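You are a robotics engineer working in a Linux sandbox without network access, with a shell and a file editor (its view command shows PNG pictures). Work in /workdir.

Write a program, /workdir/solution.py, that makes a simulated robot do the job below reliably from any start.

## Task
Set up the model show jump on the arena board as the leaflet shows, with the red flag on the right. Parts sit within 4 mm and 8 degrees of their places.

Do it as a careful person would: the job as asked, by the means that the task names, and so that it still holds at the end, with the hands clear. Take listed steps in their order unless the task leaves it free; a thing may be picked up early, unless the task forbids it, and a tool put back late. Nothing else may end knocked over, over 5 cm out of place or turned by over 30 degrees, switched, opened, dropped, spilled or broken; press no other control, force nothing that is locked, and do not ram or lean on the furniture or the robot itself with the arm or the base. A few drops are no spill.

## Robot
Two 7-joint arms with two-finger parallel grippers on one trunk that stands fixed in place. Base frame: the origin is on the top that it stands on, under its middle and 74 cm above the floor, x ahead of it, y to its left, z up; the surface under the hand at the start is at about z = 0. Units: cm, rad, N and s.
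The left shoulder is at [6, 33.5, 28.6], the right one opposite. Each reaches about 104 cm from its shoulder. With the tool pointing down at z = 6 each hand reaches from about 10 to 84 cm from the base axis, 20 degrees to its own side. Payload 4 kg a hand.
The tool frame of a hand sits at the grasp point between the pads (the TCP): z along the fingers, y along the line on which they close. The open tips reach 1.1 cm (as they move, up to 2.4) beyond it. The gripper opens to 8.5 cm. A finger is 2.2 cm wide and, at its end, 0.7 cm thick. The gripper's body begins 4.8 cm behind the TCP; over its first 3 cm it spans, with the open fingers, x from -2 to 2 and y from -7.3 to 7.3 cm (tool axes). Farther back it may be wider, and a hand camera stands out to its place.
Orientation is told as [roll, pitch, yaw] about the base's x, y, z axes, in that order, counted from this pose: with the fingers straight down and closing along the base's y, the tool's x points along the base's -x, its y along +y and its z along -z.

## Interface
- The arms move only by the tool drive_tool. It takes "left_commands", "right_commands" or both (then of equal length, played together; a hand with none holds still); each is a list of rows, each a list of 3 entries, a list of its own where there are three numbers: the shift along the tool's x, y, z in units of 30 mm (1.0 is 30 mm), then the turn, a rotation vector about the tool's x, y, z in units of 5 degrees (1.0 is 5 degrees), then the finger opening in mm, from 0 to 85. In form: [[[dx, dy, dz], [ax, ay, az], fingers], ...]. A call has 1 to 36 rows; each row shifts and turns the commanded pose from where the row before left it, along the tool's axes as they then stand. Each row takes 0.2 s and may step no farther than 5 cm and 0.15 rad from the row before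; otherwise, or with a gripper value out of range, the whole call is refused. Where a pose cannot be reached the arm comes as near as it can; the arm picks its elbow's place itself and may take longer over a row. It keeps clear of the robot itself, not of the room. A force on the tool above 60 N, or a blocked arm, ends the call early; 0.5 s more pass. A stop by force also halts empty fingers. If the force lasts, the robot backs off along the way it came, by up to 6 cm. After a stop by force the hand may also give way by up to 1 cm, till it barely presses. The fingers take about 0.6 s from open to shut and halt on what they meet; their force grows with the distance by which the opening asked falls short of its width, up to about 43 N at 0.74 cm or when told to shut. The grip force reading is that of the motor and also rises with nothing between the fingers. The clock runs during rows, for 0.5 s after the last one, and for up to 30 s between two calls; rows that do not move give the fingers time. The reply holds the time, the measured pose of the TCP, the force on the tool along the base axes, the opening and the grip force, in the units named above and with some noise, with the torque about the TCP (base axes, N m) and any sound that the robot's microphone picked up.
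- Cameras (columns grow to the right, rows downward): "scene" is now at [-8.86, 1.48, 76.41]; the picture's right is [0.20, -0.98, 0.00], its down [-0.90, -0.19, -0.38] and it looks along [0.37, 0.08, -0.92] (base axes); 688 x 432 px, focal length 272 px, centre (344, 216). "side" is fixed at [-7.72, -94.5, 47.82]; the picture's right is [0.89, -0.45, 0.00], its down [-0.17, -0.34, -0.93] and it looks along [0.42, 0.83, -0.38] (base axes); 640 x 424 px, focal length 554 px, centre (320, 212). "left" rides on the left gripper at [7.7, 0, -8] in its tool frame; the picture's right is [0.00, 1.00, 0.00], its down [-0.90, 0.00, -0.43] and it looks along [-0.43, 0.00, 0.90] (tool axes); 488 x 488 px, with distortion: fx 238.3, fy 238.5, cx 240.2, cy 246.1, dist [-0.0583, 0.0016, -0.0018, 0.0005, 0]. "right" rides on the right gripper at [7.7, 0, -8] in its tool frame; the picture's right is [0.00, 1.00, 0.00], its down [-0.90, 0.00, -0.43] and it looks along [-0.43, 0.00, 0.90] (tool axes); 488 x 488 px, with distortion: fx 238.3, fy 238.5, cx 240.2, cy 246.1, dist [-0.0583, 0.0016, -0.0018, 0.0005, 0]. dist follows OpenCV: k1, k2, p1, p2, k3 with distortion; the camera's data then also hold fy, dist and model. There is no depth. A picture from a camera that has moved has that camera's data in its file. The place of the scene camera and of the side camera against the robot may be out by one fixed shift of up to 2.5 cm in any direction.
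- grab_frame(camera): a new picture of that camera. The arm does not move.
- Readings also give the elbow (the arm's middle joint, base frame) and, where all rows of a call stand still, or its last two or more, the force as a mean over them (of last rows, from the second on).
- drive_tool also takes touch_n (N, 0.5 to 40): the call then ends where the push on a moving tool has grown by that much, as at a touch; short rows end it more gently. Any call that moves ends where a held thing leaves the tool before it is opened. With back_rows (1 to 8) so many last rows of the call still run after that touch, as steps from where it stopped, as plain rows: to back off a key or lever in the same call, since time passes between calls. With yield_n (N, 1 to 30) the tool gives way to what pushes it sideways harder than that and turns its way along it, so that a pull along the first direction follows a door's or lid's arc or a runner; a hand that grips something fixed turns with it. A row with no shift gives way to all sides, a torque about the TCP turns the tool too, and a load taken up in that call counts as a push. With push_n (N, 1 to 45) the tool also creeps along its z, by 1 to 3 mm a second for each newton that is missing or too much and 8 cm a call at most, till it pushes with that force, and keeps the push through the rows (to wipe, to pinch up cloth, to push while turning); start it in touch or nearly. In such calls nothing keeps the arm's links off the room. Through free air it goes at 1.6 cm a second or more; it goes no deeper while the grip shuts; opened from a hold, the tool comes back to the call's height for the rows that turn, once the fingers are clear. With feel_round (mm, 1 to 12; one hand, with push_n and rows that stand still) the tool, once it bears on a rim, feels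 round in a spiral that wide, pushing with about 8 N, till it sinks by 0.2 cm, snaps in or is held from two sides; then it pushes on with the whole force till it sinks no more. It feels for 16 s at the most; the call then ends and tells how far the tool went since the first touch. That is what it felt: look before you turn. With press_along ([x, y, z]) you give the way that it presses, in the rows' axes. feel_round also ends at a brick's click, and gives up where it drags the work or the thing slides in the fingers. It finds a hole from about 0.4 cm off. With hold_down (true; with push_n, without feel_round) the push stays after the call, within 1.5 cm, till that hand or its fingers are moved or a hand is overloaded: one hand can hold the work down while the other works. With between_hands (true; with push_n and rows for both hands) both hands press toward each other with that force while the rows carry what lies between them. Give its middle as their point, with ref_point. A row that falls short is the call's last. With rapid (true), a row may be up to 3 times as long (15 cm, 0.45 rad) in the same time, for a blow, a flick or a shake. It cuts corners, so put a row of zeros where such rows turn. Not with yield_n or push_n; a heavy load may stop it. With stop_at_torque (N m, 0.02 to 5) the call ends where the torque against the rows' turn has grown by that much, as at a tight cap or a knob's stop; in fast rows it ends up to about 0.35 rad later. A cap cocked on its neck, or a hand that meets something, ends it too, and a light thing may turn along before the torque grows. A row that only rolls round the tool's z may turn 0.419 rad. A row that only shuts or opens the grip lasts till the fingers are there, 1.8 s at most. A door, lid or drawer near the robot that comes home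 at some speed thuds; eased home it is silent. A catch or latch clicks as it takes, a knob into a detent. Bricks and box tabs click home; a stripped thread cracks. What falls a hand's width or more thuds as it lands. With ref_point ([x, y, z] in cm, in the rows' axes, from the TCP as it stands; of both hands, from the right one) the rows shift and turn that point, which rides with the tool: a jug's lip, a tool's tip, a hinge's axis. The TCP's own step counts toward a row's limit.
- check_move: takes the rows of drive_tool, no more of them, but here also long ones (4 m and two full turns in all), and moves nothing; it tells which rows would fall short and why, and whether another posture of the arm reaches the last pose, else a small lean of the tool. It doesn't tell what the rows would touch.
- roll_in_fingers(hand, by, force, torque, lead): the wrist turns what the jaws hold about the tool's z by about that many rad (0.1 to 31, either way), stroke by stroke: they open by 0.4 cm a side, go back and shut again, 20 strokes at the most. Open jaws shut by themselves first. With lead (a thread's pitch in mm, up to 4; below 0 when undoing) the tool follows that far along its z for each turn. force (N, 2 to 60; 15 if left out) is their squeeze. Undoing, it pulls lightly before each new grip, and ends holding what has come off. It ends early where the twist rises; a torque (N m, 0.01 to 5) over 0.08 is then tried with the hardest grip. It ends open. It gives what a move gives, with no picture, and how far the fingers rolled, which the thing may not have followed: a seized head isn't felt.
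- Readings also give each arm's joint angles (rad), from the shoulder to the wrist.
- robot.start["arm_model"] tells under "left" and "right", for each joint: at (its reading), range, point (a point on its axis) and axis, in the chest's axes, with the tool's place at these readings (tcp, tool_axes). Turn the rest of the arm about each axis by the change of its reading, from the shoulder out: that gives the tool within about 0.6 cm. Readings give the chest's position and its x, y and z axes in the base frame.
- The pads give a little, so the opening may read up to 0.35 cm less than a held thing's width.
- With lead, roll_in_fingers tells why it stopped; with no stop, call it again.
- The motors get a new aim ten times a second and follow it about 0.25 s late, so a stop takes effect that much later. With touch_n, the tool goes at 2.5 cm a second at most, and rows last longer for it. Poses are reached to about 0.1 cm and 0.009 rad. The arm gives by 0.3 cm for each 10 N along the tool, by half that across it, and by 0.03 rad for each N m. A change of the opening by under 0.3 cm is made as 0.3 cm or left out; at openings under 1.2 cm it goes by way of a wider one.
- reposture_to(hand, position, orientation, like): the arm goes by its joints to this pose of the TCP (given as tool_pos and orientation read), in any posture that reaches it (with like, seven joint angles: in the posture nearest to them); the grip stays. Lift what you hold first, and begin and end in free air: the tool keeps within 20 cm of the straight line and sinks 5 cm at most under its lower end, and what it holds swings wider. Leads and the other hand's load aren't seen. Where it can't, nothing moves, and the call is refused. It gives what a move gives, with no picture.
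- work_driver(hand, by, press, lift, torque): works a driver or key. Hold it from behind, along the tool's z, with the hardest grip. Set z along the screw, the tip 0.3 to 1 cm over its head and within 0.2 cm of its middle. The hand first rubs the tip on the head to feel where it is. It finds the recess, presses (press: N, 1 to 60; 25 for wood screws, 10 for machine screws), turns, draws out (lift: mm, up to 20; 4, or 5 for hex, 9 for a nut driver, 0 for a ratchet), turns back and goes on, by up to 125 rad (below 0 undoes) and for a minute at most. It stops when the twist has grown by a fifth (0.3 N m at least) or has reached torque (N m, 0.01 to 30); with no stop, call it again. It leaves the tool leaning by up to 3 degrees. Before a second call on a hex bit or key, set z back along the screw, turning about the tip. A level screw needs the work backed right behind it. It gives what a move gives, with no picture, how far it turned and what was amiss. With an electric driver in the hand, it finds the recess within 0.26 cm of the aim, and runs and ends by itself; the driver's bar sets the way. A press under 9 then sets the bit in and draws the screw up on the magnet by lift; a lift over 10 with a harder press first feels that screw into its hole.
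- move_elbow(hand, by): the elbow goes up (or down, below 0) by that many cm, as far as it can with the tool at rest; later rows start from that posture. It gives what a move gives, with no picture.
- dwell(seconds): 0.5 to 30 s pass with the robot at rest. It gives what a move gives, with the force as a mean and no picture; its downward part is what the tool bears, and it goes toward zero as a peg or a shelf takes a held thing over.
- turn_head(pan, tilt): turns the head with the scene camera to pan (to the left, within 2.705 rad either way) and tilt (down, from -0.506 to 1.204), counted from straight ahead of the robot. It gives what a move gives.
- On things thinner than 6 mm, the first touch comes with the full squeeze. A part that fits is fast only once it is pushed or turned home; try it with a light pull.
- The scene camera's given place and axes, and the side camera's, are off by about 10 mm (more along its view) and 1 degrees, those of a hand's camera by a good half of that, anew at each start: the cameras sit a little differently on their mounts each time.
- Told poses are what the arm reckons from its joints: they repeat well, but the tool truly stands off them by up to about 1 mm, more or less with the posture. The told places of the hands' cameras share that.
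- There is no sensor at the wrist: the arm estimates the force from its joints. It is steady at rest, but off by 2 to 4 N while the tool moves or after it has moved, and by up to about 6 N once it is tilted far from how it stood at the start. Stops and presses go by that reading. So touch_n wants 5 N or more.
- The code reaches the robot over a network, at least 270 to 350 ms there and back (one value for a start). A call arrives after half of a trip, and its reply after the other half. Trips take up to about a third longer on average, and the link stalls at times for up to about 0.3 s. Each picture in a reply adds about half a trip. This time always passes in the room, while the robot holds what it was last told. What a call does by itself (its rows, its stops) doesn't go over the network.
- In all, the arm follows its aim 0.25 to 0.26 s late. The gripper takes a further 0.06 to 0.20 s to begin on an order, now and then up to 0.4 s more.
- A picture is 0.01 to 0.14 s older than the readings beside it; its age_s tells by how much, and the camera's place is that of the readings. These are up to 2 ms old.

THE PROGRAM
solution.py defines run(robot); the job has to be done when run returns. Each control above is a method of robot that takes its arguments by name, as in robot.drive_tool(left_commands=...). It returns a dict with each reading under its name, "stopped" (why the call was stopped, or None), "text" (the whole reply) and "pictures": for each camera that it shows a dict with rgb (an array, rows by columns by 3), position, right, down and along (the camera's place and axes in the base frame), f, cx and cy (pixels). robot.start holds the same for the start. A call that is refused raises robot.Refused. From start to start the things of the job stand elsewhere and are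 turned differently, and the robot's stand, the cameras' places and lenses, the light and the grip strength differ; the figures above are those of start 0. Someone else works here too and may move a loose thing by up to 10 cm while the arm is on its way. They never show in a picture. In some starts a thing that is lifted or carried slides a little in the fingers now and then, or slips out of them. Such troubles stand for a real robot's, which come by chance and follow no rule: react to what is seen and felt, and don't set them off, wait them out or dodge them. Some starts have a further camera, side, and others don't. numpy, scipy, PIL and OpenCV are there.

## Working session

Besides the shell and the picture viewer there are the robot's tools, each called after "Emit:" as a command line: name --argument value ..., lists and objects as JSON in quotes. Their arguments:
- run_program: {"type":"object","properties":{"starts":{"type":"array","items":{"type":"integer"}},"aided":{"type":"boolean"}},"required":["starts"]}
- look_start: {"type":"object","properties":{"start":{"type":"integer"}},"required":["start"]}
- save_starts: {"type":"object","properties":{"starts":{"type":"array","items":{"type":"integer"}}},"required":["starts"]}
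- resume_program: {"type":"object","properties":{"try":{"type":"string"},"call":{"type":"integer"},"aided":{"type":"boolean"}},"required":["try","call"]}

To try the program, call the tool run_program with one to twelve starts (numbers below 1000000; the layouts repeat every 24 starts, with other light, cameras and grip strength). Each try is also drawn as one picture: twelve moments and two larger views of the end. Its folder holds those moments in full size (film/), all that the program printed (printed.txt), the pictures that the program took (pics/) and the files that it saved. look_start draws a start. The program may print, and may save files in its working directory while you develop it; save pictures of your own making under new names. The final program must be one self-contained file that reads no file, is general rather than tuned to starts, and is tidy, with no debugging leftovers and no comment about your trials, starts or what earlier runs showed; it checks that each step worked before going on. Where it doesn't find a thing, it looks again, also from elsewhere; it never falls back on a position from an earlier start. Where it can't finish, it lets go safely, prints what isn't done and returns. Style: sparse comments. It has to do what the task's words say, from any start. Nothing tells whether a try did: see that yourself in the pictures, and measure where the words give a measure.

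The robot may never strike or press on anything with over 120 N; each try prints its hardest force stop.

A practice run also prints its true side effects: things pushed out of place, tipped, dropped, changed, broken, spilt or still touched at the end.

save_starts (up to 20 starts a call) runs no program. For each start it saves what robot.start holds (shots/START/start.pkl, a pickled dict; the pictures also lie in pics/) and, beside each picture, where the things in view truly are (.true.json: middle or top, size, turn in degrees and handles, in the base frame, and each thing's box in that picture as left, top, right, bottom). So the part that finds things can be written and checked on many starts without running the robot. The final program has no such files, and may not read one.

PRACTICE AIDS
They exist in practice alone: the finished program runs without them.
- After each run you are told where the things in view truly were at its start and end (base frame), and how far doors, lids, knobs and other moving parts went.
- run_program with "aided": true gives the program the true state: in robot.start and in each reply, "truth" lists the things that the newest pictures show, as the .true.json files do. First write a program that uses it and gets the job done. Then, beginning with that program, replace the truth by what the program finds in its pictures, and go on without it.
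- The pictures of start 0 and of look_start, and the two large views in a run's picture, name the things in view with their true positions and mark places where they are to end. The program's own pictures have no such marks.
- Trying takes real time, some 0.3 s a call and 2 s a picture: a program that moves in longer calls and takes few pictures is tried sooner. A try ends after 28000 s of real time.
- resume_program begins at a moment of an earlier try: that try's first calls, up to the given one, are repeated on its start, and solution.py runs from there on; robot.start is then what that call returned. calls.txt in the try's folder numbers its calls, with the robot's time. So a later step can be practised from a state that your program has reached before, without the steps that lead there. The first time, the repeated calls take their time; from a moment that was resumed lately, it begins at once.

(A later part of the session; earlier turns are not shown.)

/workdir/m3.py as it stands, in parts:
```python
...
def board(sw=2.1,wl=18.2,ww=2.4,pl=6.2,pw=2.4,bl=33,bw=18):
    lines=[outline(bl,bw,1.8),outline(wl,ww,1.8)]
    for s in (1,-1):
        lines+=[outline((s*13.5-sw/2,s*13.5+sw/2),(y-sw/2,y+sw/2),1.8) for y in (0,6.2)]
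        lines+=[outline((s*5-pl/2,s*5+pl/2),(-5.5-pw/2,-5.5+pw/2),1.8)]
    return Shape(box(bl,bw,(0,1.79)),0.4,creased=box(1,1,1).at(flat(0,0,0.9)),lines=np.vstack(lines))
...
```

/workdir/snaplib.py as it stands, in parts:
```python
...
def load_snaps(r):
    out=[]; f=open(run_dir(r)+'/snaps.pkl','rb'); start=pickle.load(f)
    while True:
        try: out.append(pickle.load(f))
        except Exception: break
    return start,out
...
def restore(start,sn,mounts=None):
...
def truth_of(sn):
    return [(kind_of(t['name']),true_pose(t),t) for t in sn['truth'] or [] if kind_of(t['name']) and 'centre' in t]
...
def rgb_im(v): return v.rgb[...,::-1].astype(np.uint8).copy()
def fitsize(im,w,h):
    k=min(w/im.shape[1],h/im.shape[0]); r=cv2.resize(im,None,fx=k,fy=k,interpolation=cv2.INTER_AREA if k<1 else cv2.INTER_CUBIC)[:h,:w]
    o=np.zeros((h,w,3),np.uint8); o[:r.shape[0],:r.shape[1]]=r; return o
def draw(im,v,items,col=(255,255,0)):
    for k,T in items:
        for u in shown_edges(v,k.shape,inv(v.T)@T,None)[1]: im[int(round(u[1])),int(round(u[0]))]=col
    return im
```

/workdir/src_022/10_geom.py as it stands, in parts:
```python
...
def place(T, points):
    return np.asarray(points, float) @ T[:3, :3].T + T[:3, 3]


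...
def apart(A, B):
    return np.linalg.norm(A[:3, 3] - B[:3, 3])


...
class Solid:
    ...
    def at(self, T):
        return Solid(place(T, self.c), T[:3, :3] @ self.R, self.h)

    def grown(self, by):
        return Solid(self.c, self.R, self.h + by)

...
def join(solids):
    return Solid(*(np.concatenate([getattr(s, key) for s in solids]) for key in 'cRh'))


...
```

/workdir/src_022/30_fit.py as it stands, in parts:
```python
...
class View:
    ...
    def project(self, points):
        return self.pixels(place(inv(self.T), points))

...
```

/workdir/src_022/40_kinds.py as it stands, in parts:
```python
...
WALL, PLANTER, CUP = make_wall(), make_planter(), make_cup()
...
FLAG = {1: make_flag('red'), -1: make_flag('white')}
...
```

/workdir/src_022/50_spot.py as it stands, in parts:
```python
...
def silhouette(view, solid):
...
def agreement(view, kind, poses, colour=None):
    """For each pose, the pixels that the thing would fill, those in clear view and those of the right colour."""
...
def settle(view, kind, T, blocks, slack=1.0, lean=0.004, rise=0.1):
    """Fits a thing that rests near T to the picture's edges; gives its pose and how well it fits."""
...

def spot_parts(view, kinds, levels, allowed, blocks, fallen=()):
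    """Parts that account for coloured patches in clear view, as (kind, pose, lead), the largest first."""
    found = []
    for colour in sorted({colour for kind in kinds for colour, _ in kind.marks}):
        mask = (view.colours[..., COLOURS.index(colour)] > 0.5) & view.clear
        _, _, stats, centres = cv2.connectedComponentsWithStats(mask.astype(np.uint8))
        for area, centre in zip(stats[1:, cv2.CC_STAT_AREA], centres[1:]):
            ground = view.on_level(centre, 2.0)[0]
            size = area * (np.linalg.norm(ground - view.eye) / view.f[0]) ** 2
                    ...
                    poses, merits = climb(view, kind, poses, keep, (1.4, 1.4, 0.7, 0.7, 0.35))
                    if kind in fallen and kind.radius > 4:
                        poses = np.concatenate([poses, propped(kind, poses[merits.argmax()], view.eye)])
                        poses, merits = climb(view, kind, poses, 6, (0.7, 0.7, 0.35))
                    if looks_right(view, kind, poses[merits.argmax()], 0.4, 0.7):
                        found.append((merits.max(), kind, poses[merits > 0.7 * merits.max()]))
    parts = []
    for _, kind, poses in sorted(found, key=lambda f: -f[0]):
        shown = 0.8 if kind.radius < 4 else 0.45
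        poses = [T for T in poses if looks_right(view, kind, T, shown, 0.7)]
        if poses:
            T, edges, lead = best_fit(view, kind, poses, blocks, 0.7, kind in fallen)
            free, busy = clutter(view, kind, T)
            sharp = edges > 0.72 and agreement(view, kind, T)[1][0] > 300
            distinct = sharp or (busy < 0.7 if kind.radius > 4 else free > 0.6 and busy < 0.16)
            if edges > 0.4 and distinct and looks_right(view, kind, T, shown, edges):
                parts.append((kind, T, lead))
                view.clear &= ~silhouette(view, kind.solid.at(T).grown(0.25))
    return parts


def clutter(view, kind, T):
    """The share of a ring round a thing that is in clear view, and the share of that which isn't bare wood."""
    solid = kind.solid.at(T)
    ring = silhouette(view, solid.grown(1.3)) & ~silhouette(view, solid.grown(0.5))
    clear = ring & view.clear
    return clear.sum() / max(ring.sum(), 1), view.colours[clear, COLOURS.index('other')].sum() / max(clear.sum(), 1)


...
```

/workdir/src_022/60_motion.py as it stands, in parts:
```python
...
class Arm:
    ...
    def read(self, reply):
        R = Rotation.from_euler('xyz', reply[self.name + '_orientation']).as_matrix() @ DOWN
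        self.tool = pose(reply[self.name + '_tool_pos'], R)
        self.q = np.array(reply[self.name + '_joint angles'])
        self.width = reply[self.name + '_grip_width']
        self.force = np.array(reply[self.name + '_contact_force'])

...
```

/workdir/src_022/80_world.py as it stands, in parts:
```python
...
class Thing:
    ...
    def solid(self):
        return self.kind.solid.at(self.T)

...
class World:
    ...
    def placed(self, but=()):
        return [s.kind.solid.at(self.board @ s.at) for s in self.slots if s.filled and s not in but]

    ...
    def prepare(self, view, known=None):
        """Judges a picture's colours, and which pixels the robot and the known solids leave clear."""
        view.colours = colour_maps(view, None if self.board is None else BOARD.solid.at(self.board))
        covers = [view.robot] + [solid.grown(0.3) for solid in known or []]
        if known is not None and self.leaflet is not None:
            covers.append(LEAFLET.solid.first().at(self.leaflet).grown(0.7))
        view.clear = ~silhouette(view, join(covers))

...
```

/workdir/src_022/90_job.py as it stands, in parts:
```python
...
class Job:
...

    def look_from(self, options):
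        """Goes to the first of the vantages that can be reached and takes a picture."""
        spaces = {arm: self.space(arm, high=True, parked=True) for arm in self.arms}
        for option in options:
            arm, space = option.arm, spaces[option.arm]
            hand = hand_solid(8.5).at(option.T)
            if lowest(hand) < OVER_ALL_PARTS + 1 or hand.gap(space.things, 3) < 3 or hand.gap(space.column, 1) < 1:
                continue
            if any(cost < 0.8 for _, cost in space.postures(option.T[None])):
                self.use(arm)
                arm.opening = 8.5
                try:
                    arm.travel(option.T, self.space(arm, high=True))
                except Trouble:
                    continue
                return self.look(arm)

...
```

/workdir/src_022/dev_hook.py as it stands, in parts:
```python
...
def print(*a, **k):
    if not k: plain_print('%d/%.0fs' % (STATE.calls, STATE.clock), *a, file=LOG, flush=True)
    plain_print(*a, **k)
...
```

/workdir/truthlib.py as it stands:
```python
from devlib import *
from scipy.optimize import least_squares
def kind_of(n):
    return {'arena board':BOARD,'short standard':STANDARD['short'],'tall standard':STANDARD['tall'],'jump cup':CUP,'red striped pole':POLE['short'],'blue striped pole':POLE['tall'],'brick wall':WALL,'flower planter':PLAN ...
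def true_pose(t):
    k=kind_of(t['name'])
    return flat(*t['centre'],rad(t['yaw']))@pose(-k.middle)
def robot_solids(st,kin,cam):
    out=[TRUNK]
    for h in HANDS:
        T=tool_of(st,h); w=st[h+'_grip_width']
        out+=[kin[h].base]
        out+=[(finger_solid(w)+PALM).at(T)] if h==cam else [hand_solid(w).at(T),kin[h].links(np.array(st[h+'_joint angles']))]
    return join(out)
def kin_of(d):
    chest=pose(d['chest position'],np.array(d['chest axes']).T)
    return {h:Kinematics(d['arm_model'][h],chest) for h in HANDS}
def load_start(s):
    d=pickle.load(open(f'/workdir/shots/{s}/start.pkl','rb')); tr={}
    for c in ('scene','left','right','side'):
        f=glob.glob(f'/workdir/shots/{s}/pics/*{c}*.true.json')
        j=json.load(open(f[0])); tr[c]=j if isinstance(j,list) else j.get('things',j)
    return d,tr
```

View /workdir/runs/038_start1310/film.png

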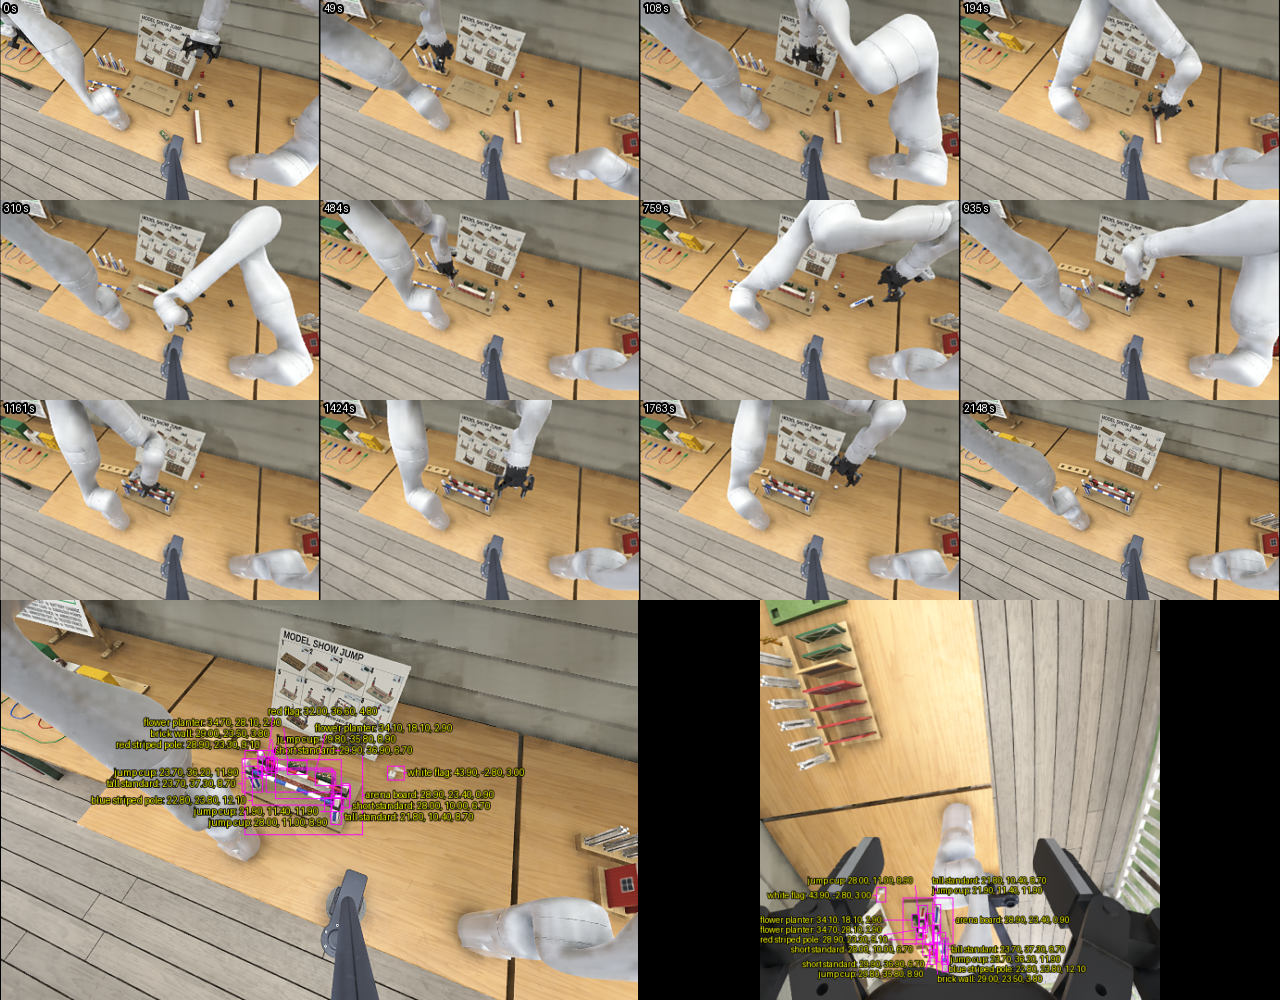

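```bash
cd /workdir && cat src/70_plan.py src/55_tumble.py
```

```text
# ---------------------------------------------------------------- choosing a grasp

TILTS = rad([0, 12, -12, 24, -24, 37, -37, 45, -45, 53, -53])
BACK_OFF, TIP_CLEARANCE, DIRECT_LIMIT = 8.5, 0.25, 5.0


def backed_off(T, by=BACK_OFF):
    return T @ pose(-by * Z)


def grasps(kind, T):
    """Ways to take a thing that lies at T."""
    for g in kind.grips:
        across = T[:3, :3] @ g.across
        if abs(across[2]) > 0.4:
            continue
        for flip, tilt, back in itertools.product((1, -1), TILTS, (0, 0.35, 0.7)):
            y = flip * across
            z = spin(y * tilt) @ unit(y * y[2] - Z)
            tip = place(T, g.at) + (g.depth - back) * z
            tip[2] = max(tip[2], TIP_CLEARANCE + 1.1 * abs(np.sin(tilt)) + (g.width / 2 + 1.4) * abs(y[2]))
            if (tip - place(T, g.at)) @ z > -0.15:
                tool = pose(tip - tip_reach(g.width) * z, np.column_stack([np.cross(y, z), y, z]))
                yield SimpleNamespace(tool=tool, hold=inv(tool) @ T, width=g.width,
                                      cost=g.cost + 3 * abs(tilt) + 2 * back)


def stretch(kin, T):
    """The cost of reaching far; infinite where the wrist would be too near or too far."""
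    wrist = np.linalg.norm(T[:3, 3] - kin.lengths[2] * T[:3, 2] - kin.shoulder)
    return 0.06 * max(wrist - 55, 0) if 24.6 < wrist < 71 else np.inf


def reaching_back(kin, T):
    """The cost of reaching round behind the shoulder, which begins sooner on the trunk's side."""
    x, y, _ = T[:3, 3] - kin.lengths[2] * T[:3, 2] - kin.shoulder
    return 1.5 * max(abs(np.arctan2(y, x) - 0.3 * np.sign(kin.shoulder[1])) - 1.6, 0)


def hand_gap(space, poses, opening, width):
    """The room that the hand has along these poses, open, and at the first of them also shut."""
    fingers = swept(finger_solid(opening), poses) + finger_solid(width).at(poses[0])
    body = swept(HAND_BODY, poses)
    if lowest(fingers) < TIP_CLEARANCE - 0.05 or lowest(body) < 1 or (fingers + body).gap(space.column, 0) < 0:
        return -1.0
    return min(fingers.gap(space.things, 1), body.gap(space.things, 1.5) - 0.5)


def lift_poses(tool):
    """A thing leaves its seat straight up, then goes back the way the hand came."""
    return [shifted(tool, 2 * Z), shifted(backed_off(tool, 4), 2 * Z)]


def clears_own(kind, grasp, opening):
    """Whether the open hand slides on and off the thing without touching it."""
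    hand = swept(hand_solid(opening), [pose(-by * Z) for by in (0, 1, 2, 3.5, 5)]) + finger_solid(grasp.width + 0.3)
    return hand.gap(kind.solid.at(grasp.hold), 0.1) >= 0.1


def taking(space, kind, grasp):
    """The cost of taking a thing by a grasp and how wide to open for it, or None."""
    poses = [backed_off(grasp.tool, by) for by in (0, 1.5, 3.5, 6, BACK_OFF)]
    if swept(kind.solid.at(grasp.hold), lift_poses(grasp.tool)).gap(space.column, 0) < -0.6:
        return None
    for spare, extra in ((1.5, 0), (0.8, 1)):
        opening = grasp.width + spare
        gap = hand_gap(space, poses, opening, grasp.width) if clears_own(kind, grasp, opening) else -1.0
        if gap > 0.15 and hand_solid(opening).at(poses[-1]).gap(space.things, 1) >= 1:
            for _, cost in space.postures(np.array([poses[-1], poses[0], *lift_poses(grasp.tool), shifted(poses[-1], 8 * Z)])):
                return cost + extra + 2 * max(0.6 - gap, 0), opening
            return None


def within_grasp(spaces, kind, T):
    return any(stretch(space.kin, g.tool) < np.inf and taking(space, kind, g) for g in grasps(kind, T) for space in spaces)


def drags(spaces, kind, T, levels):
    """Ways to draw a thing to where it can be gripped: the space's number, the pose with the tips on it, and the shift."""
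    def clear(space, path):
        return (hand_gap(space, path, 0, 0) > 0.15 and stretch(space.kin, path[0]) < np.inf
                and any(True for _ in space.postures(np.array(path))))

    solid, touches = kind.solid.at(T), []
    top = solid.cast(solid.c[0] + 30 * Z, -Z[None])[1][0]
    for lean, yaw, i in itertools.product(rad([0, 25, -25, 45, -45]), rad(np.arange(0, 360, 30)), range(len(spaces))):
        R = spin(Z * yaw) @ spin(Y * lean) @ DOWN
        tool = pose(top - R @ [-1.1 * np.sign(R[2, 0]) * bool(lean), 0, tip_reach(0)], R)
        path = [backed_off(tool, by) for by in (0.3, 2, 4, 6, BACK_OFF)]
        if swept(hand_solid(0), path).gap(solid, 0) >= 0 and clear(spaces[i], path):
            touches.append((i, tool))
    around = spaces[0].things + spaces[0].fixtures
    lifted = shifted(T, 0.4 * Z)
    least = min(kind.solid.at(lifted).gap(around, 0.3), 0.3) - 0.15
    for length, yaw in itertools.product((3, 6, 9, 13) if touches else (), rad(np.arange(0, 360, 22.5))):
        shift = length * spin(Z * yaw) @ X
        if set(levels(top + shift)) <= set(levels(top)) and swept(kind.solid, line(lifted, shifted(lifted, shift), 1)).gap(around, 1) >= least:
            ways = (way for way in touches if clear(spaces[way[0]], line(way[1], shifted(way[1], shift), 1.5)
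                                                    + [backed_off(shifted(way[1], shift), by) for by in (3, 6, BACK_OFF)]))
            way = first(ways)
            if way and within_grasp(spaces, kind, shifted(T, shift + 0.1 * Z)):
                yield *way, shift


def hidden(kind, tool, hold, things):
    """The share of a held thing that others hide from the hand's camera."""
    return things.hides(place(tool, CAMERA_AT), place(tool @ hold, kind.shape.points[::3])).mean()


def setting(space, kind, grasp, goal, hover):
    """The cost of setting a thing down at a goal; the grasp tells its hold and the fingers' width."""
    tool = goal @ inv(grasp.hold)
    down = [shifted(tool, by * Z) for by in (0, 1.2, 2.5, 4.5, 7, hover + 2)]
    away = [backed_off(tool, by) for by in (1.5, 3.5, 6, BACK_OFF)]
    gap = hand_gap(space, down + away, grasp.width + 0.8, grasp.width)
    if gap > 0.12 and swept(kind.solid.at(grasp.hold), down).gap(space.column, 0) > -0.6:
        for _, cost in space.postures(np.array([down[-1], tool, away[-1], shifted(tool, 15 * Z), shifted(away[-1], 7 * Z)])):
            return cost + 2 * max(0.25 - gap, 0) + 2 * max(hidden(kind, shifted(tool, 0.5 * Z), grasp.hold, space.things) - 0.3, 0)
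    return np.inf


def best_plan(arms, things, goals, space_for, reluctance, limit=np.inf):
    """The cheapest way to bring one of the things to one of the goals with one arm."""
    options = []
    for thing, arm in itertools.product(things, arms):
        for grasp in grasps(thing.kind, thing.T):
            taken_at = grasp.cost + stretch(arm.kin, grasp.tool) + reluctance(arm, grasp.tool, thing)
            for goal, S in itertools.product(goals if taken_at < limit else [], thing.kind.alike):
                tool = goal.T @ S @ inv(grasp.hold)
                cost = taken_at + goal.cost + stretch(arm.kin, tool) + 0.01 * apart(tool, grasp.tool)
                if tool[2, 2] < -0.55 and cost < limit:
                    options.append((cost + reluctance(arm, tool), arm, thing, grasp, goal, S))
    best, taken = None, {}
    for cost, arm, thing, grasp, goal, S in sorted(options, key=lambda option: option[0]):
        if cost >= limit:
            break
        space = space_for(arm, thing)
        if id(grasp) not in taken:
            taken[id(grasp)] = taking(space, thing.kind, grasp)
        if not taken[id(grasp)]:
            continue
        cost += taken[id(grasp)][0]
        cost += setting(space, thing.kind, grasp, goal.T @ S, goal.hover) if cost < limit else 0
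        cost += goal.onward() if cost < limit and goal.onward else 0
        if cost < limit:
            limit = cost
            best = SimpleNamespace(arm=arm, thing=thing, grasp=grasp, opening=taken[id(grasp)][1],
                                   goal=goal, turn=S, cost=cost, board=None)
    return best


# ---------------------------------------------------------------- things that have fallen and may lie anyhow

def jolted(kind, T, moves):
    """A pose after each move: a shift, and a turn about the thing's middle."""
    R, middle = Rotation.from_rotvec(moves[:, 3:]).as_matrix(), place(T, kind.middle)
    poses = np.tile(np.eye(4), (len(moves), 1, 1))
    poses[:, :3, :3], poses[:, :3, 3] = R @ T[:3, :3], R @ (T[:3, 3] - middle) + middle + moves[:, :3]
    return poses


def propped(kind, T, eye):
    """Poses that lie along the same line as T when seen from the eye."""
    sight = unit(eye - place(T, kind.middle))
    normal = unit(np.cross(sight, T[:3, kind.long]))
    moves = [np.append(near * sight, turn * normal) for near in np.arange(-1.2, 9, 1.2) for turn in rad(np.arange(0, 360, 12))]
    return jolted(kind, T, np.array(moves))


def joint_merit(views, kind, poses):
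    sunk = -(poses[:, 2, :3] @ kind.corners.T + poses[:, 2, 3:]).min(1)
    merits = sum(merit(view, kind, poses) for view in views)
    return merits - np.abs(merits) * np.maximum(sunk - 0.5, 0)


def tumble(views, kind, T):
    """Moves a pose every way until its colours fit all the views best."""
    rng = np.random.default_rng(0)
    for spread in (1.2, 1.2, 0.8, 0.8, 0.6, 0.5, 0.4, 0.3, 0.2, 0.15):
        moves = rng.normal(0, spread, (60, 6)) * (rng.random((60, 6)) < 0.6) / np.repeat([1, max(kind.radius, 3)], 3)
        poses = np.append(jolted(kind, T, moves), [T], 0)
        T = poses[joint_merit(views, kind, poses).argmax()]
    return T


def rested(kind, T):
    """A pose tipped about the thing's middle onto its nearest rest; a pole is only rolled."""
    turn = Rotation.align_vectors([Z], [T[:3, :3] @ kind.nearest_rest(T)[2]])[0].as_rotvec()
    if kind in POLE.values():
        turn = -np.arctan2(T[2, 1], T[2, 2]) * T[:3, 0]
    return jolted(kind, T, np.append(np.zeros(3), turn)[None])[0]


def settle_jointly(views, kind, T, blocks, level=False):
    sigma = np.array([0.5] * 3 + [0.002 if level else 0.5 / max(kind.radius, 4)] * 2 + [0.5 / max(kind.radius, 4)])
    for reaches in ([5, 4, 3, 2.5], [2.5, 2, 1.5, 1.5]):
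        fit = fit_edges([(view, kind.shape, view.robot + blocks) for view in views],
                        lambda x: [inv(view.T) @ jolted(kind, T, x[None])[0] for view in views], sigma, reaches)
        T = jolted(kind, T, fit.x[None])[0]
    return rested(kind, T) if kind in POLE.values() else T, np.array(fit.score)


def triangulate(views, kind, guess, eye, blocks):
    """A thing's pose from several views and a guess as seen from the eye, its edges' fit in each, and its lead."""
    def costs():
        poses = [T for T, _ in fits]
        sunk = [max(-0.25 - lowest(kind.solid.at(T)), 0) for T in poses]
        _, clear, right = sum(np.array(agreement(view, kind, np.array(poses))) for view in views)
        match = 0.3 * np.array([edges.sum() for _, edges in fits]) + 0.5 * len(views) * right / np.maximum(clear, 1)
        return sum(misfits(view, kind, poses, view.clear) for view in views) + sunk - match

    poses = np.concatenate([propped(kind, T, eye) for T in [guess] + rivals(kind, guess, True)])
    starts = best_unlike(kind, poses, joint_merit(views, kind, poses), 6, 2.0)
    poses = np.array([tumble(views, kind, T) for T in starts])
    poses = best_unlike(kind, poses, joint_merit(views, kind, poses), 4, 0.6)
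    fits = [settle_jointly(views, kind, T, blocks) for T in [guess, *poses]]
    best = fits[costs().argmin()][0]
    rolls = [best @ flat(0, 0, 0, rad(turn)) for turn in (30, -30)] if kind in STANDARD.values() else []
    fits += [settle_jointly(views, kind, T, blocks) for T in rolls or rivals(kind, rested(kind, best), True)]
    fits.append(settle_jointly(views, kind, rested(kind, fits[costs().argmin()][0]), blocks, True))
    cost = costs()
    cost[-1] -= 0.15
    T, edges = fits[cost.argmin()]
    return T, edges, lead_of(kind, [T for T, _ in fits], cost)
```

```bash
cd /workdir && export OMP_NUM_THREADS=1 && cat src/40_kinds.py && cat src/dev_drop.py src/dev_resume.py
```

```text
# ---------------------------------------------------------------- the things of the job

BOARD_TOP, SOCKET_FLOOR, RECESS_FLOOR, RACK_FLOOR, CRADLE_FLOOR = 1.8, 0.6, 1.3, 0.5, 1.2
SOCKET_X, SOCKET_Y, PLANTER_X, PLANTER_Y = 13.5, {'short': 0.0, 'tall': 6.2}, 5.0, -5.5
SHOULDER, POST_TOP = {'short': 7.5, 'tall': 10.5}, {'short': 12.2, 'tall': 16.2}
POLE_ON_CUP, FLAG_DEPTH = 0.9, 1.4
COLOURS = ('red', 'green', 'blue', 'white', 'black', 'board', 'bench', 'wood', 'other')
QUARTERS = [flat(0, 0, 0, k * np.pi / 2) for k in range(4)]
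UPRIGHT, OVERTURNED = [np.eye(3)], [spin(X * np.pi)]
ON_PENNANT = [spin(Y * rad(68))]
ON_FACE, ON_END = ([spin(axis * s * np.pi / 2) for s in (1, -1)] for axis in (X, Y))


def grip(at, across, width, depth, cost=0.0):
    """Pads on both sides of a point; the tips pass it by depth."""
    return SimpleNamespace(at=np.array(at, float), across=across, width=width, depth=depth, cost=cost)


class Kind:
    """A sort of thing. Marks are coloured patches to spot it by; alike are the turns that leave it the same."""

    def __init__(self, name, shape, coats, step, marks=(), rests=UPRIGHT, grips=(), alike=QUARTERS[:1],
                 levels=(), bulk=None, hollows=()):
        self.name, self.shape, self.coats, self.marks, self.hollows = name, shape, coats, marks, hollows
        self.rests, self.grips, self.alike, self.levels = rests, grips, alike, list(levels)
        self.solid = shape.solid if bulk is None else bulk
        self.corners = self.solid.corners().reshape(-1, 3)
        self.middle = (self.corners.min(0) + self.corners.max(0)) / 2
        self.foot = self.corners[self.corners[:, 2] < self.corners[:, 2].min() + 0.01]
        self.radius = np.linalg.norm(self.corners - self.middle, axis=1).max()
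        self.long = np.ptp(self.corners, axis=0).argmax()
        self.paint(coats[0][1], step)

    def paint(self, body, step):
        """Points on the first coat's surface with their outward areas and colours; later coats cover earlier."""
        points, areas = [], []
        for c, R, h in zip(body.c, body.R, body.h):
            counts = np.ceil(2 * h / step).astype(int)
            for axis, side in itertools.product(range(3), (1, -1)):
                spans = [[side] if k == axis else (2 * np.arange(n) + 1) / n - 1 for k, n in enumerate(counts)]
                face = np.array(list(itertools.product(*spans))) * h @ R.T + c
                points.append(face)
                areas.append(np.tile(side * R[:, axis] * 4 * h.prod() / h[axis] / len(face), (len(face), 1)))
        points, areas = np.vstack(points), np.vstack(areas)
        bare = ~body.holds(points + 0.02 * unit(areas))
        if len(self.rests) == 1 and not self.grips:
            bare &= unit(areas)[:, 2] > 0.3
        self.points, self.areas = points[bare].astype('f'), areas[bare].astype('f')
        self.colours = self.colour_of(self.points)

    def colour_of(self, points):
        colours = np.full(len(points), COLOURS.index(self.coats[0][0]))
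        for colour, solid in self.coats[1:]:
            colours[solid.grown(0.01).holds(points)] = COLOURS.index(colour)
        return colours

    def nearest_rest(self, T):
        return max((R @ S[:3, :3] for R in self.rests for S in self.alike), key=lambda R: R[2] @ T[2, :3])

    def resting(self, R, level):
        """Its pose when turned by R and lying on a level, with its middle over the origin."""
        return pose(np.append(-(R @ self.middle)[:2], level - (self.corners @ R[2]).min()), R)


def make_board():
    sockets = [(s * SOCKET_X, y, 0) for s in (1, -1) for y in SOCKET_Y.values()]
    lines = [outline(33, 18, BOARD_TOP), outline(18.16, 2.36, BOARD_TOP)]
    lines += [outline(2.09, 2.09, BOARD_TOP) + at for at in sockets]
    lines += [outline(6.16, 2.36, BOARD_TOP) + (s * PLANTER_X, PLANTER_Y, 0) for s in (1, -1)]
    solid = box(33, 18, (0, BOARD_TOP))
    return Kind('board', Shape(solid, 0.45, box(1, 1, (0.5, 1)), np.vstack(lines)),
                [('bench', box(39, 24, (0, BOARD_TOP))), ('board', solid)], 3.0)


def make_leaflet():
    upright = pose(R=spin(X * rad(60)))
    sheet = box(42.3, (0, 30.3), (-0.3, 0)).at(upright)
    shape = Shape(sheet, 1.0, box(1, 1, 0.1).at(pose(sheet.c[0], sheet.R[0])), place(upright, outline(42.3, (0, 30.3), 0)))
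    return Kind('leaflet', shape, [('white', sheet)], 10.0, bulk=sheet + box(42.3, (0, 17), (0, 0.5)))


def make_wall():
    solid = box(18, 2.2, (0, 5))
    grips = [grip((x, 0, 3.4), Y, 2.2, 0.9, 0.12 * abs(x)) for x in (0, 3, -3, 6, -6)]
    grips += [grip((x, 0, 2.5), Z, 5.0, 0.8, 1 + 0.1 * abs(x)) for x in (0, 4, -4, 7, -7)]
    shape = Shape(solid, 0.4, lines=outline(18, 2.2, 4.8))
    return Kind('wall', shape, [('red', solid), ('white', box(19, 3, (4.7, 6)))], 0.75,
                [('white', (0, 0, 5)), ('red', (0, 0, 2.5))], UPRIGHT + ON_FACE[:1] + ON_END[:1] + OVERTURNED,
                grips, QUARTERS[::2])


def make_planter():
    solid = box(6.04, 2.22, (0, 2.1))
    grips = [grip((0, 0, 1.3), X, 6.0, 0.5)] + [grip((x, 0, 1.3), Y, 2.2, 0.5, 0.3 + 0.5 * abs(x)) for x in (0, 2, -2)]
    return Kind('planter', Shape(solid, 0.25), [('green', solid), ('other', box(5.6, 1.8, (1.9, 3.1)))], 0.6,
                [('green', (0, 0, 1.3))], UPRIGHT + ON_FACE[:1] + ON_END[:1] + OVERTURNED,
                grips, QUARTERS[::2], bulk=solid + box(5.6, 1.8, (2, 3.1)))


def make_standard(size, colour):
    shoulder, top = SHOULDER[size], POST_TOP[size]
    solid = box(2, 2, (0, shoulder - 0.03)) + box(1.4, 1.4, (shoulder - 0.5, top - 0.2))
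    panel = np.array([(1, -0.55, 2.35), (1, 0.55, 2.35), (1, 0.55, shoulder - 1.03), (1, -0.55, shoulder - 1.03)])
    lines = np.vstack([place(T, np.stack([panel, np.roll(panel, -1, 0)], 1)) for T in QUARTERS])
    panels = join([box(2.1, 1.1, (2.35, shoulder - 1)).at(T) for T in QUARTERS[:2]])
    shown = box(2, 2, (1.2, shoulder)) + box(1.4, 1.4, (shoulder - 0.5, top - 0.1))
    grips = [grip((0, 0, top - 1.9), axis, 1.4, 1.1) for axis in (X, Y)]
    grips += [grip((0, 0, z), axis, 2.0, 0.7, cost) for axis in (X, Y) for z, cost in ((shoulder - 1.6, 1.0), (1.5, 2.5))]
    return Kind(size + ' standard', Shape(solid, 0.25, lines=lines), [('white', shown), (colour, panels)], 0.66,
                [(colour, (0, 0, shoulder / 2 + 0.7))], UPRIGHT + ON_FACE[:1], grips, QUARTERS, [RACK_FLOOR],
                bulk=solid + box(1.2, 1.2, (top - 1, top)))


def make_cup():
    sleeve = [box((0.775, 1.09), 2.18, (0, 1.6)).at(T) for T in QUARTERS]
    cradle = [box((1, 3.2), (s * 0.7, s * 0.93), (0, 1.35)) for s in (1, -1)] + [box((1, 3.2), 1.86, (0, 0.3))]
    bulk = box(2.18, 2.18, (0, 1.6)) + box((1, 3.2), 1.86, (0, 1.35))
    return Kind('cup', Shape(join(sleeve + cradle), 0.2), [('black', bulk)], 0.45, [('black', (1.0, 0, 0.8))],
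                UPRIGHT + ON_FACE + ON_END + OVERTURNED,
                [grip((1.055, 0, 0.8), X, 4.29, 0.55), grip((0, 0, 0.8), Y, 2.18, 0.55, 0.2), grip((0, 0, 0.8), Z, 1.6, 0.55, 2)],
                bulk=bulk, hollows=[box(1.7, 1.7, (0.02, 1.58)), box((1, 3.18), 1.5, (0.2, 1.33))])


def make_pole(colour):
    core = box(24.5, 0.84, 0.84)
    rings = [[(x, 0.6 * np.cos(a), 0.6 * np.sin(a)), (x, 0.6 * np.cos(a + 0.4), 0.6 * np.sin(a + 0.4))]
             for x in np.arange(8) * 3.5 - 12.25 for a in np.arange(0, 6.2, 0.4)]
    stripes = join([box(3.5, 2, 2).at(flat(x, 0)) for x in (-7, 0, 7)])
    round_ = drum(0.56, 24.5).at(pose(R=ON_END[0]))
    shape = Shape(round_, 0.4, box(1, 0.1, 0.1), rings, [((-12.25, 0, 0), (12.25, 0, 0), 0.6)])
    grips = [grip((x, 0, 0), Y, 1.2, 0.75, 0.3 * abs(x)) for x in (0, 2.5, -2.5, 5, -5, 8, -8, 11.3, -11.3)]
    return Kind(colour + ' pole', shape, [(colour, core), ('white', stripes)], 0.7,
                [(colour, (3.5, 0, 0)), (colour, (10.5, 0, 0))], UPRIGHT, grips, QUARTERS[::2], [CRADLE_FLOOR],
                bulk=box(24.5, 1.2, 1.2))


def make_flag(colour):
    cap = box(2.08, 2.08, (0, 1.69))
    hems = np.array([[(0.2, 0, 5.98), (3.0, 0, 4.88)], [(0.2, 0, 3.85), (3.0, 0, 4.88)]])
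    cloth = [box((0, x), 0.18, (3.78 + 0.37 * x, 6.06 - 0.39 * x)) for x in (0.6, 1.2, 1.8, 2.4)]
    cloth += [beam(*(hem - inward * Z), 0.26, 0.19) for hem, inward in zip(hems, (0.14, -0.14))]
    solid = join([cap, box(0.28, 0.28, (1, 6))] + cloth)
    shape = Shape(solid, 0.2, cap, np.vstack([hems + 0.1 * Y, hems - 0.1 * Y]), [((0, 0, 1.7), (0, 0, 3.8), 0.19)])
    bulk = join([cap, box(0.4, 0.4, (1, 6)), box((0, 1.5), 0.2, (3.7, 6)), box((1.5, 3), 0.2, (4.3, 5.5))])
    return Kind(colour + ' flag', shape, [(colour, solid)], 0.55, [(colour, (0.2, 0, 1.8))], UPRIGHT + ON_FACE + ON_END[1:] + ON_PENNANT,
                [grip((0, 0, 0.9), Y, 2.09, 0.6), grip((0, 0, 0.9), X, 2.09, 0.6, 0.5)], bulk=bulk)


BOARD, LEAFLET = make_board(), make_leaflet()
WALL, PLANTER, CUP = make_wall(), make_planter(), make_cup()
STANDARD = {'short': make_standard('short', 'red'), 'tall': make_standard('tall', 'blue')}
POLE = {'short': make_pole('red'), 'tall': make_pole('blue')}
FLAG = {1: make_flag('red'), -1: make_flag('white')}
KIT = {WALL: 1, PLANTER: 2, STANDARD['short']: 2, STANDARD['tall']: 2, CUP: 4,
       POLE['short']: 1, POLE['tall']: 1, FLAG[1]: 1, FLAG[-1]: 1}


# ---- development only: lets parts fall on the way, to practise picking them up again
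MAX_CLOCK = 3200
DROP = SimpleNamespace(rng=np.random.default_rng(int(time.time())), done={}, p=0.6, each=1, most=12,
                       kinds=['planter', 'cup', 'red flag', 'white flag'])
plain_call = Arm.call
def call(self, control, may_stop=False, **kw):
    key = self.name + '_commands'
    name = self.load and self.load.kind.name
    frames = [f.name for f in traceback.extract_stack()]
    if (name in DROP.kinds and key in kw and 'travel' in frames and 'fit_in' in frames and len(kw[key]) > 3 and DROP.done.get(name, 0) < DROP.each + (name == 'cup')
            and sum(DROP.done.values()) < DROP.most and DROP.rng.random() < DROP.p):
        DROP.done[name] = DROP.done.get(name, 0) + 1
        n = int(DROP.rng.integers(1, max(2, min(28, int(0.8 * len(kw[key]))))))
        rows = kw[key][:n + 2]
        rows = rows[:n] + [[r[0], r[1], min(85, r[2] + 16)] for r in rows[n:]]
        rows += [[[0, 0, 0], [0, 0, 0], rows[-1][2]]] * 2 + [[[0, 0, 0], [0, 0, 0], rows[0][2]]] * 3
        note('DROP', name, 'row', n, 'of', len(kw[key]))
        kw[key] = rows
    return plain_call(self, control, may_stop, **kw)
Arm.call = call


# ---- development only: goes on from a recorded state
MAX_CLOCK = 4500
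RESUME = ('/workdir/runs/024_start65/snaps.pkl', 113)
def run(robot):
    f = open(RESUME[0], 'rb'); start = pickle.load(f)
    for _ in range(RESUME[1] + 1): sn = pickle.load(f)
    pickle.dump(start, SNAP)
    rec = Recorder(robot); rec.start = dict(start, **{k: v for k, v in robot.start.items() if k != 'pictures'})
    KINDS = {k.name: k for k in KIT}
    def survey(job):
        w = job.world
        w.board, w.house, w.leaflet, w.unseen = sn['board'], sn['house'], sn['leaflet'], sn['unseen']; w.stands = [Solid(*s) for s in sn['stands']]
        w.loose = [Thing(KINDS[k], T, e, lead=l, rough=r) for (k, T, e, d), l, r in zip(sn['loose'], sn['leads'], sn['rough'])]
        for s in w.slots: s.filled = s.name in sn['filled']
        w.fallen = {KINDS[k] for k in sn['fallen']}; job.scene_mount = sn['scene_mount']; job.margin = sn['margin']
        for a in job.arms:
            d = sn['arms'][a.name]
            for k in ('aim', 'opening', 'mount'): setattr(a, k, d[k])
            job.choose_rest(a)
            if sn['busy'] == a.name: job.busy = a
        job.look_over_all()
    Job.survey = survey
    plain_run(rec)
```

```bash
cd /workdir && export OMP_NUM_THREADS=1 && cat > u3.py <<'EOF'
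from snaplib import *
start,sns=load_snaps('runs/038_start1310')
K=FLAG[1]; ims=[]; T0=None
for i,sn in list(enumerate(sns))[150:]:
    for k,T,t in truth_of(sn):
        if k is K: T0=T
    if T0 is not None: break
print(T0.round(2),K.radius)
for i,sn in list(enumerate(sns))[150:]:
    job,arm,v=restore(start,sn); w=job.world; w.prepare(v,w.placed())
    (a,),(b,),(c,)=agreement(v,K,T0)
    if b>0.35*a and b>30 and len(ims)<20:
        blocks=join([v.robot]+w.placed())
        T,e=settle(v,K,T0,blocks,0.3)
        print(i,'whole %d clear %.2f right %.2f edges %.2f'%(a,b/a,c/b,e),np.round(clutter(v,K,T0),2))
        u=v.project(place(T0,K.middle)[None])[0].astype(int); im=cv2.copyMakeBorder(rgb_im(v),60,60,60,60,0)[u[1]:u[1]+120,u[0]:u[0]+120]
        im=fitsize(im,300,300); cv2.putText(im,str(i),(5,25),0,.9,(255,0,255),2); ims.append(im)
while len(ims)%5: ims.append(ims[0]*0)
cv2.imwrite('v/a.png',np.vstack([np.hstack(ims[i:i+5]) for i in range(0,len(ims),5)]))
EOF
python u3.py
```

```text
[[ 0.14 -0.99  0.   31.86]
 [ 0.99  0.14  0.   35.63]
 [ 0.    0.    1.    1.8 ]
 [ 0.    0.    0.    1.  ]] 3.763243282064023
150 whole 894 clear 0.43 right 0.97 edges 0.76 [0.71 0.  ]
151 whole 503 clear 0.59 right 0.97 edges 0.79 [0.61 0.  ]
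155 whole 519 clear 0.66 right 0.98 edges 0.77 [0.6 0. ]
157 whole 242 clear 0.64 right 0.92 edges 0.96 [0.55 0.  ]
159 whole 549 clear 0.59 right 1.00 edges 0.70 [0.55 0.  ]
165 whole 148 clear 0.80 right 0.81 edges 0.81 [0.52 0.  ]
167 whole 151 clear 0.66 right 0.84 edges 0.87 [0.51 0.  ]
171 whole 222 clear 0.61 right 1.00 edges 0.55 [0.43 0.  ]
172 whole 1019 clear 0.53 right 1.00 edges 0.40 [0.37 0.  ]
177 whole 823 clear 0.66 right 0.97 edges 0.58 [0.65 0.01]
178 whole 1552 clear 0.46 right 1.00 edges 0.86 [0.55 0.  ]
197 whole 204 clear 0.71 right 0.92 edges 0.60 [0.3 0. ]
200 whole 389 clear 0.60 right 0.94 edges 0.82 [0.52 0.  ]
201 whole 613 clear 0.80 right 0.96 edges 0.87 [0.69 0.  ]
202 whole 1032 clear 0.78 right 0.98 edges 0.49 [0.5 0. ]
205 whole 899 clear 0.38 right 1.00 edges 0.81 [0.28 0.  ]
207 whole 1116 clear 0.41 right 0.99 edges 0.77 [0.54 0.  ]
234 whole 319 clear 0.41 right 1.00 edges 0.54 [0.37 0.  ]
235 whole 144 clear 0.80 right 1.00 edges 0.78 [0.37 0.  ]
238 whole 182 clear 0.75 right 0.88 edges 0.93 [0.52 0.  ]
```

View /workdir/v/a.png

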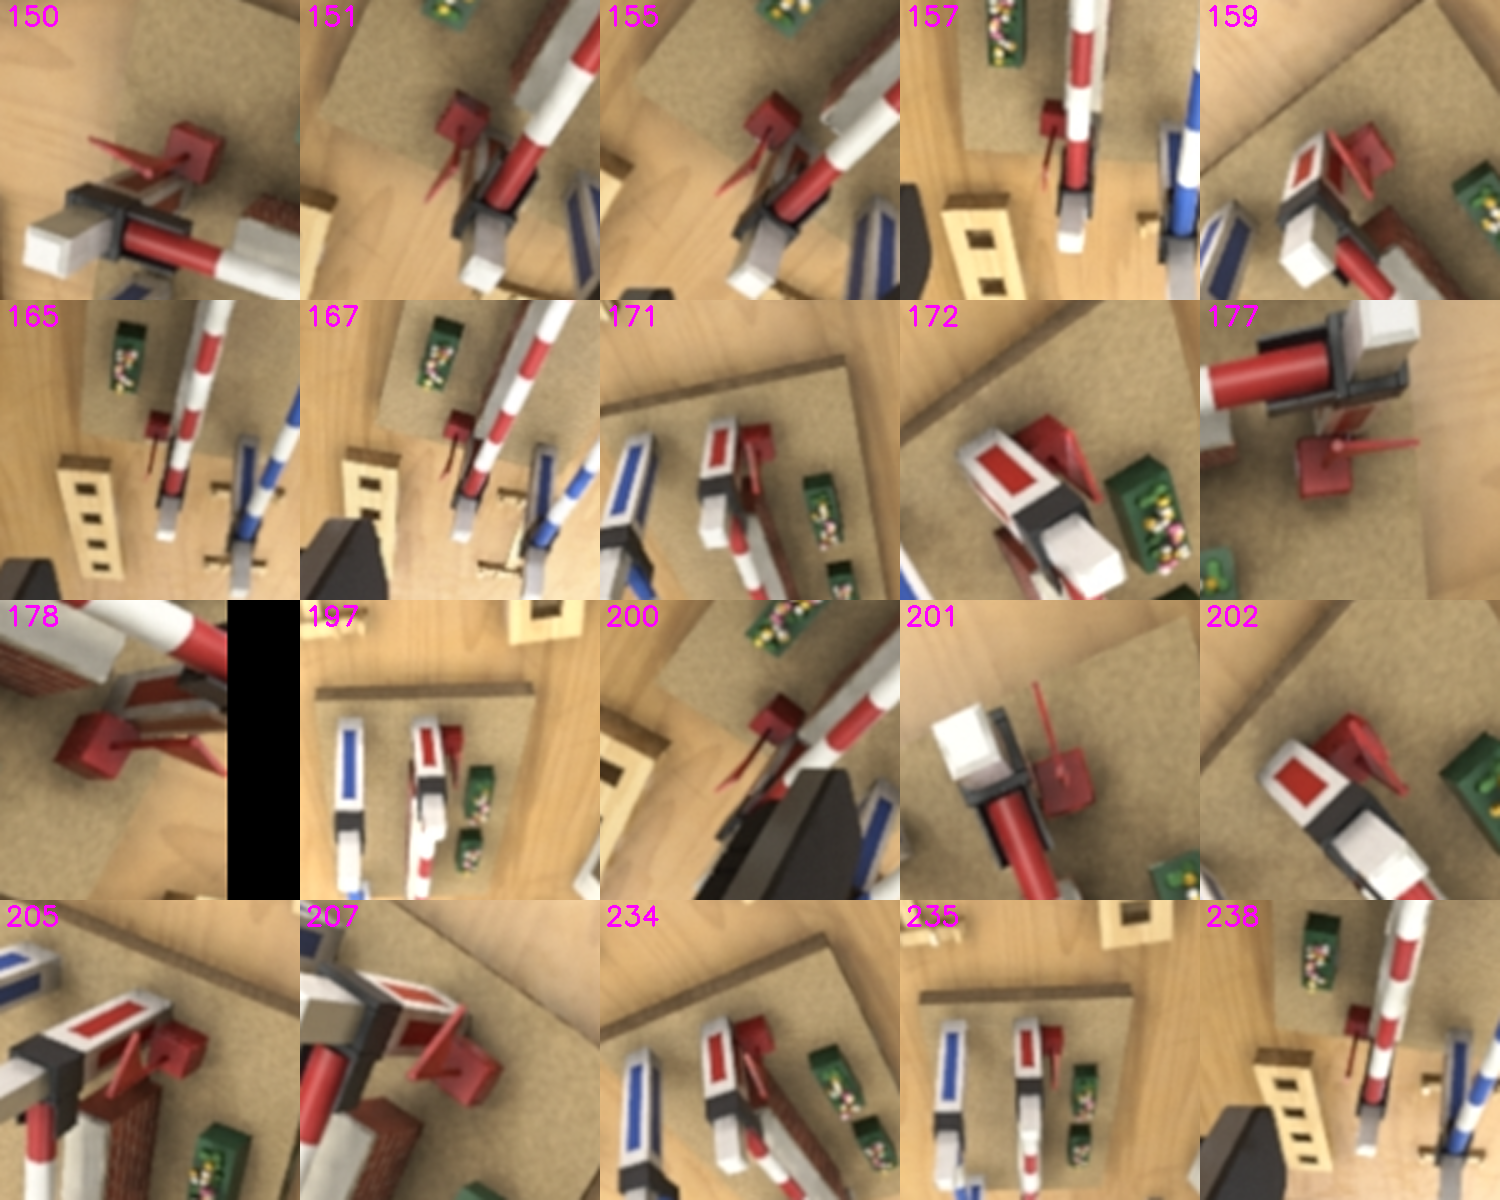

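```bash
cd /workdir && export OMP_NUM_THREADS=1 && cat > u4.py <<'EOF'
# false alarms when small kinds are believed lacking and fallen
from snaplib import *
import sys, solution as S, time
src=open('src/50_spot.py').read(); i=src.index('def spot_parts'); j=src.index('def clutter')
def variant(shown,free):
    s=src[i:j].replace('shown = 0.8 if','shown = %s if'%shown).replace('free > 0.6','free > %s'%free).replace('parts.append((kind, T, lead))','parts.append((kind, T, lead, edges, free, busy, agreement(view, kind, T)))')
    g=dict(vars(S)); exec(s,g); return g['spot_parts']
sp=variant(0.4,0.25)
ims=[]; n=0; t0=time.time()
for r in sys.argv[2:]:
    start,sns=load_snaps('runs/'+r)
    picks=[k for k,sn in enumerate(sns) if sn['cam']!='scene' and len(sn['filled'])>=7 and sn['where'][-1]=='look_from']
    for k in picks[:8]:
        sn=sns[k]; job,arm,v=restore(start,sn); w=job.world
        w.prepare(v,w.placed()); true=[(kk,T) for kk,T,t in truth_of(sn)]
        for kk,T in true:
            if not any(s.filled and s.kind is kk and apart(w.board@s.at,T)<2 for s in w.slots): v.clear&=~silhouette(v,kk.solid.at(T).grown(0.4))
        kinds=[CUP,FLAG[1],FLAG[-1],PLANTER]; n+=1
        for kk,T,lead,e,fr,bu,(a,b,c) in sp(v,kinds,w.levels,w.on_bench,join([v.robot]+w.placed()),set(kinds)):
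            print(r,k,kk.name,T[:3,3].round(1),'e %.2f free %.2f busy %.2f whole %d clear %.2f right %.2f'%(e,fr,bu,a[0],b[0]/a[0],c[0]/b[0]))
            u=np.clip(v.project(place(T,kk.middle)[None])[0].astype(int),0,487); im=cv2.copyMakeBorder(draw(rgb_im(v),v,[(kk,T)]),50,50,50,50,0)[u[1]:u[1]+100,u[0]:u[0]+100]
            im=fitsize(im,230,230); cv2.putText(im,'%s %d %s'%(r[-4:],k,kk.name[:5]),(5,20),0,.6,(255,0,255),2); ims.append(im)
print(n,'views',len(ims),'alarms',time.time()-t0)
if ims:
    ims=ims[:40]
    while len(ims)%8: ims.append(ims[0]*0)
    cv2.imwrite('v/%s.png'%sys.argv[1],np.vstack([np.hstack(ims[i:i+8]) for i in range(0,len(ims),8)]))
EOF
head -12 truthlib.py; ./build.sh; (timeout 550 python u4.py a 038_start130{0,1,2,3,4,5,6,7,8,9} > /tmp/a.txt 2>&1 &) ; timeout 550 python u4.py b 037_start12{19,26,27,28,30,32,37,39,42,44,46} > /tmp/b.txt 2>&1; sleep 20; cat /tmp/a.txt /tmp/b.txt | cut -c1-150
```

```text
from devlib import *
from scipy.optimize import least_squares
def kind_of(n):
    return {'arena board':BOARD,'short standard':STANDARD['short'],'tall standard':STANDARD['tall'],'jump cup':CUP,'red striped pole':POLE['short'],'blue striped pole':POLE['tall'],'brick wall':WALL,'flower planter':PLANTER,'white flag':FLAG[-1],'red flag':FLAG[1]}.get(n)
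def true_pose(t):
    k=kind_of(t['name'])
    return flat(*t['centre'],rad(t['yaw']))@pose(-k.middle)
def robot_solids(st,kin,cam):
    out=[TRUNK]
    for h in HANDS:
        T=tool_of(st,h); w=st[h+'_grip_width']
        out+=[kin[h].base]
2461 solution.py
038_start1303 107 white flag [ 5.8 75.5  1.2] e 0.45 free 0.53 busy 0.11 whole 327 clear 0.43 right 0.95
038_start1308 99 red flag [ 45.4 -35.4   0.8] e 0.40 free 0.82 busy 0.00 whole 627 clear 0.43 right 0.72
038_start1308 106 white flag [-12.4 -43.5   1.2] e 0.45 free 0.54 busy 0.15 whole 442 clear 0.76 right 0.76
038_start1308 116 white flag [ 47.5 -15.6   1.2] e 0.85 free 0.64 busy 0.00 whole 757 clear 0.84 right 0.99
25 views 4 alarms 40.86540389060974
18 views 0 alarms 58.624340295791626
```

```bash
cd /workdir && export OMP_NUM_THREADS=1 && sed -i 's/for k in picks\[:8\]:/for k in picks[int(os.environ.get("O",0))::2][:45]:/; s/^import sys, solution/import os, sys, solution/; s/kinds=\[CUP,FLAG\[1\],FLAG\[-1\],PLANTER\]/kinds=[CUP,FLAG[-1],PLANTER] if r.endswith("1310") else [CUP,FLAG[1],FLAG[-1],PLANTER]/' u4.py; ls runs | grep "^02[34]"; (timeout 550 python u4.py a 038_start1310 > /tmp/a.txt 2>&1 &) ; timeout 550 python u4.py b 024_start68 023_start55 > /tmp/b.txt 2>&1; sleep 10; cat /tmp/a.txt /tmp/b.txt | cut -c1-150
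```

```text
023_start53
023_start55
023_start56
023_start58
024_start59
024_start65
024_start68
024_start68 145 red flag [43.4 33.   1. ] e 0.84 free 0.81 busy 0.00 whole 1553 clear 0.86 right 1.00
024_start68 149 red flag [38.3 35.1  1.3] e 0.48 free 0.77 busy 0.00 whole 675 clear 0.81 right 0.92
024_start68 155 red flag [39.2 -7.4  0.9] e 0.94 free 0.78 busy 0.00 whole 707 clear 0.58 right 1.00
024_start68 167 white flag [22.9  2.5  1.1] e 0.84 free 0.78 busy 0.00 whole 1100 clear 0.69 right 0.93
024_start68 169 white flag [23.9 -2.6  1. ] e 0.49 free 0.92 busy 0.00 whole 733 clear 0.52 right 0.96
024_start68 171 white flag [22.4  2.6  0.6] e 0.92 free 0.69 busy 0.00 whole 395 clear 0.69 right 0.76
023_start55 185 white flag [43.4 33.1  1.1] e 0.43 free 0.27 busy 0.00 whole 253 clear 0.69 right 0.90
35 views 7 alarms 69.53826141357422
```

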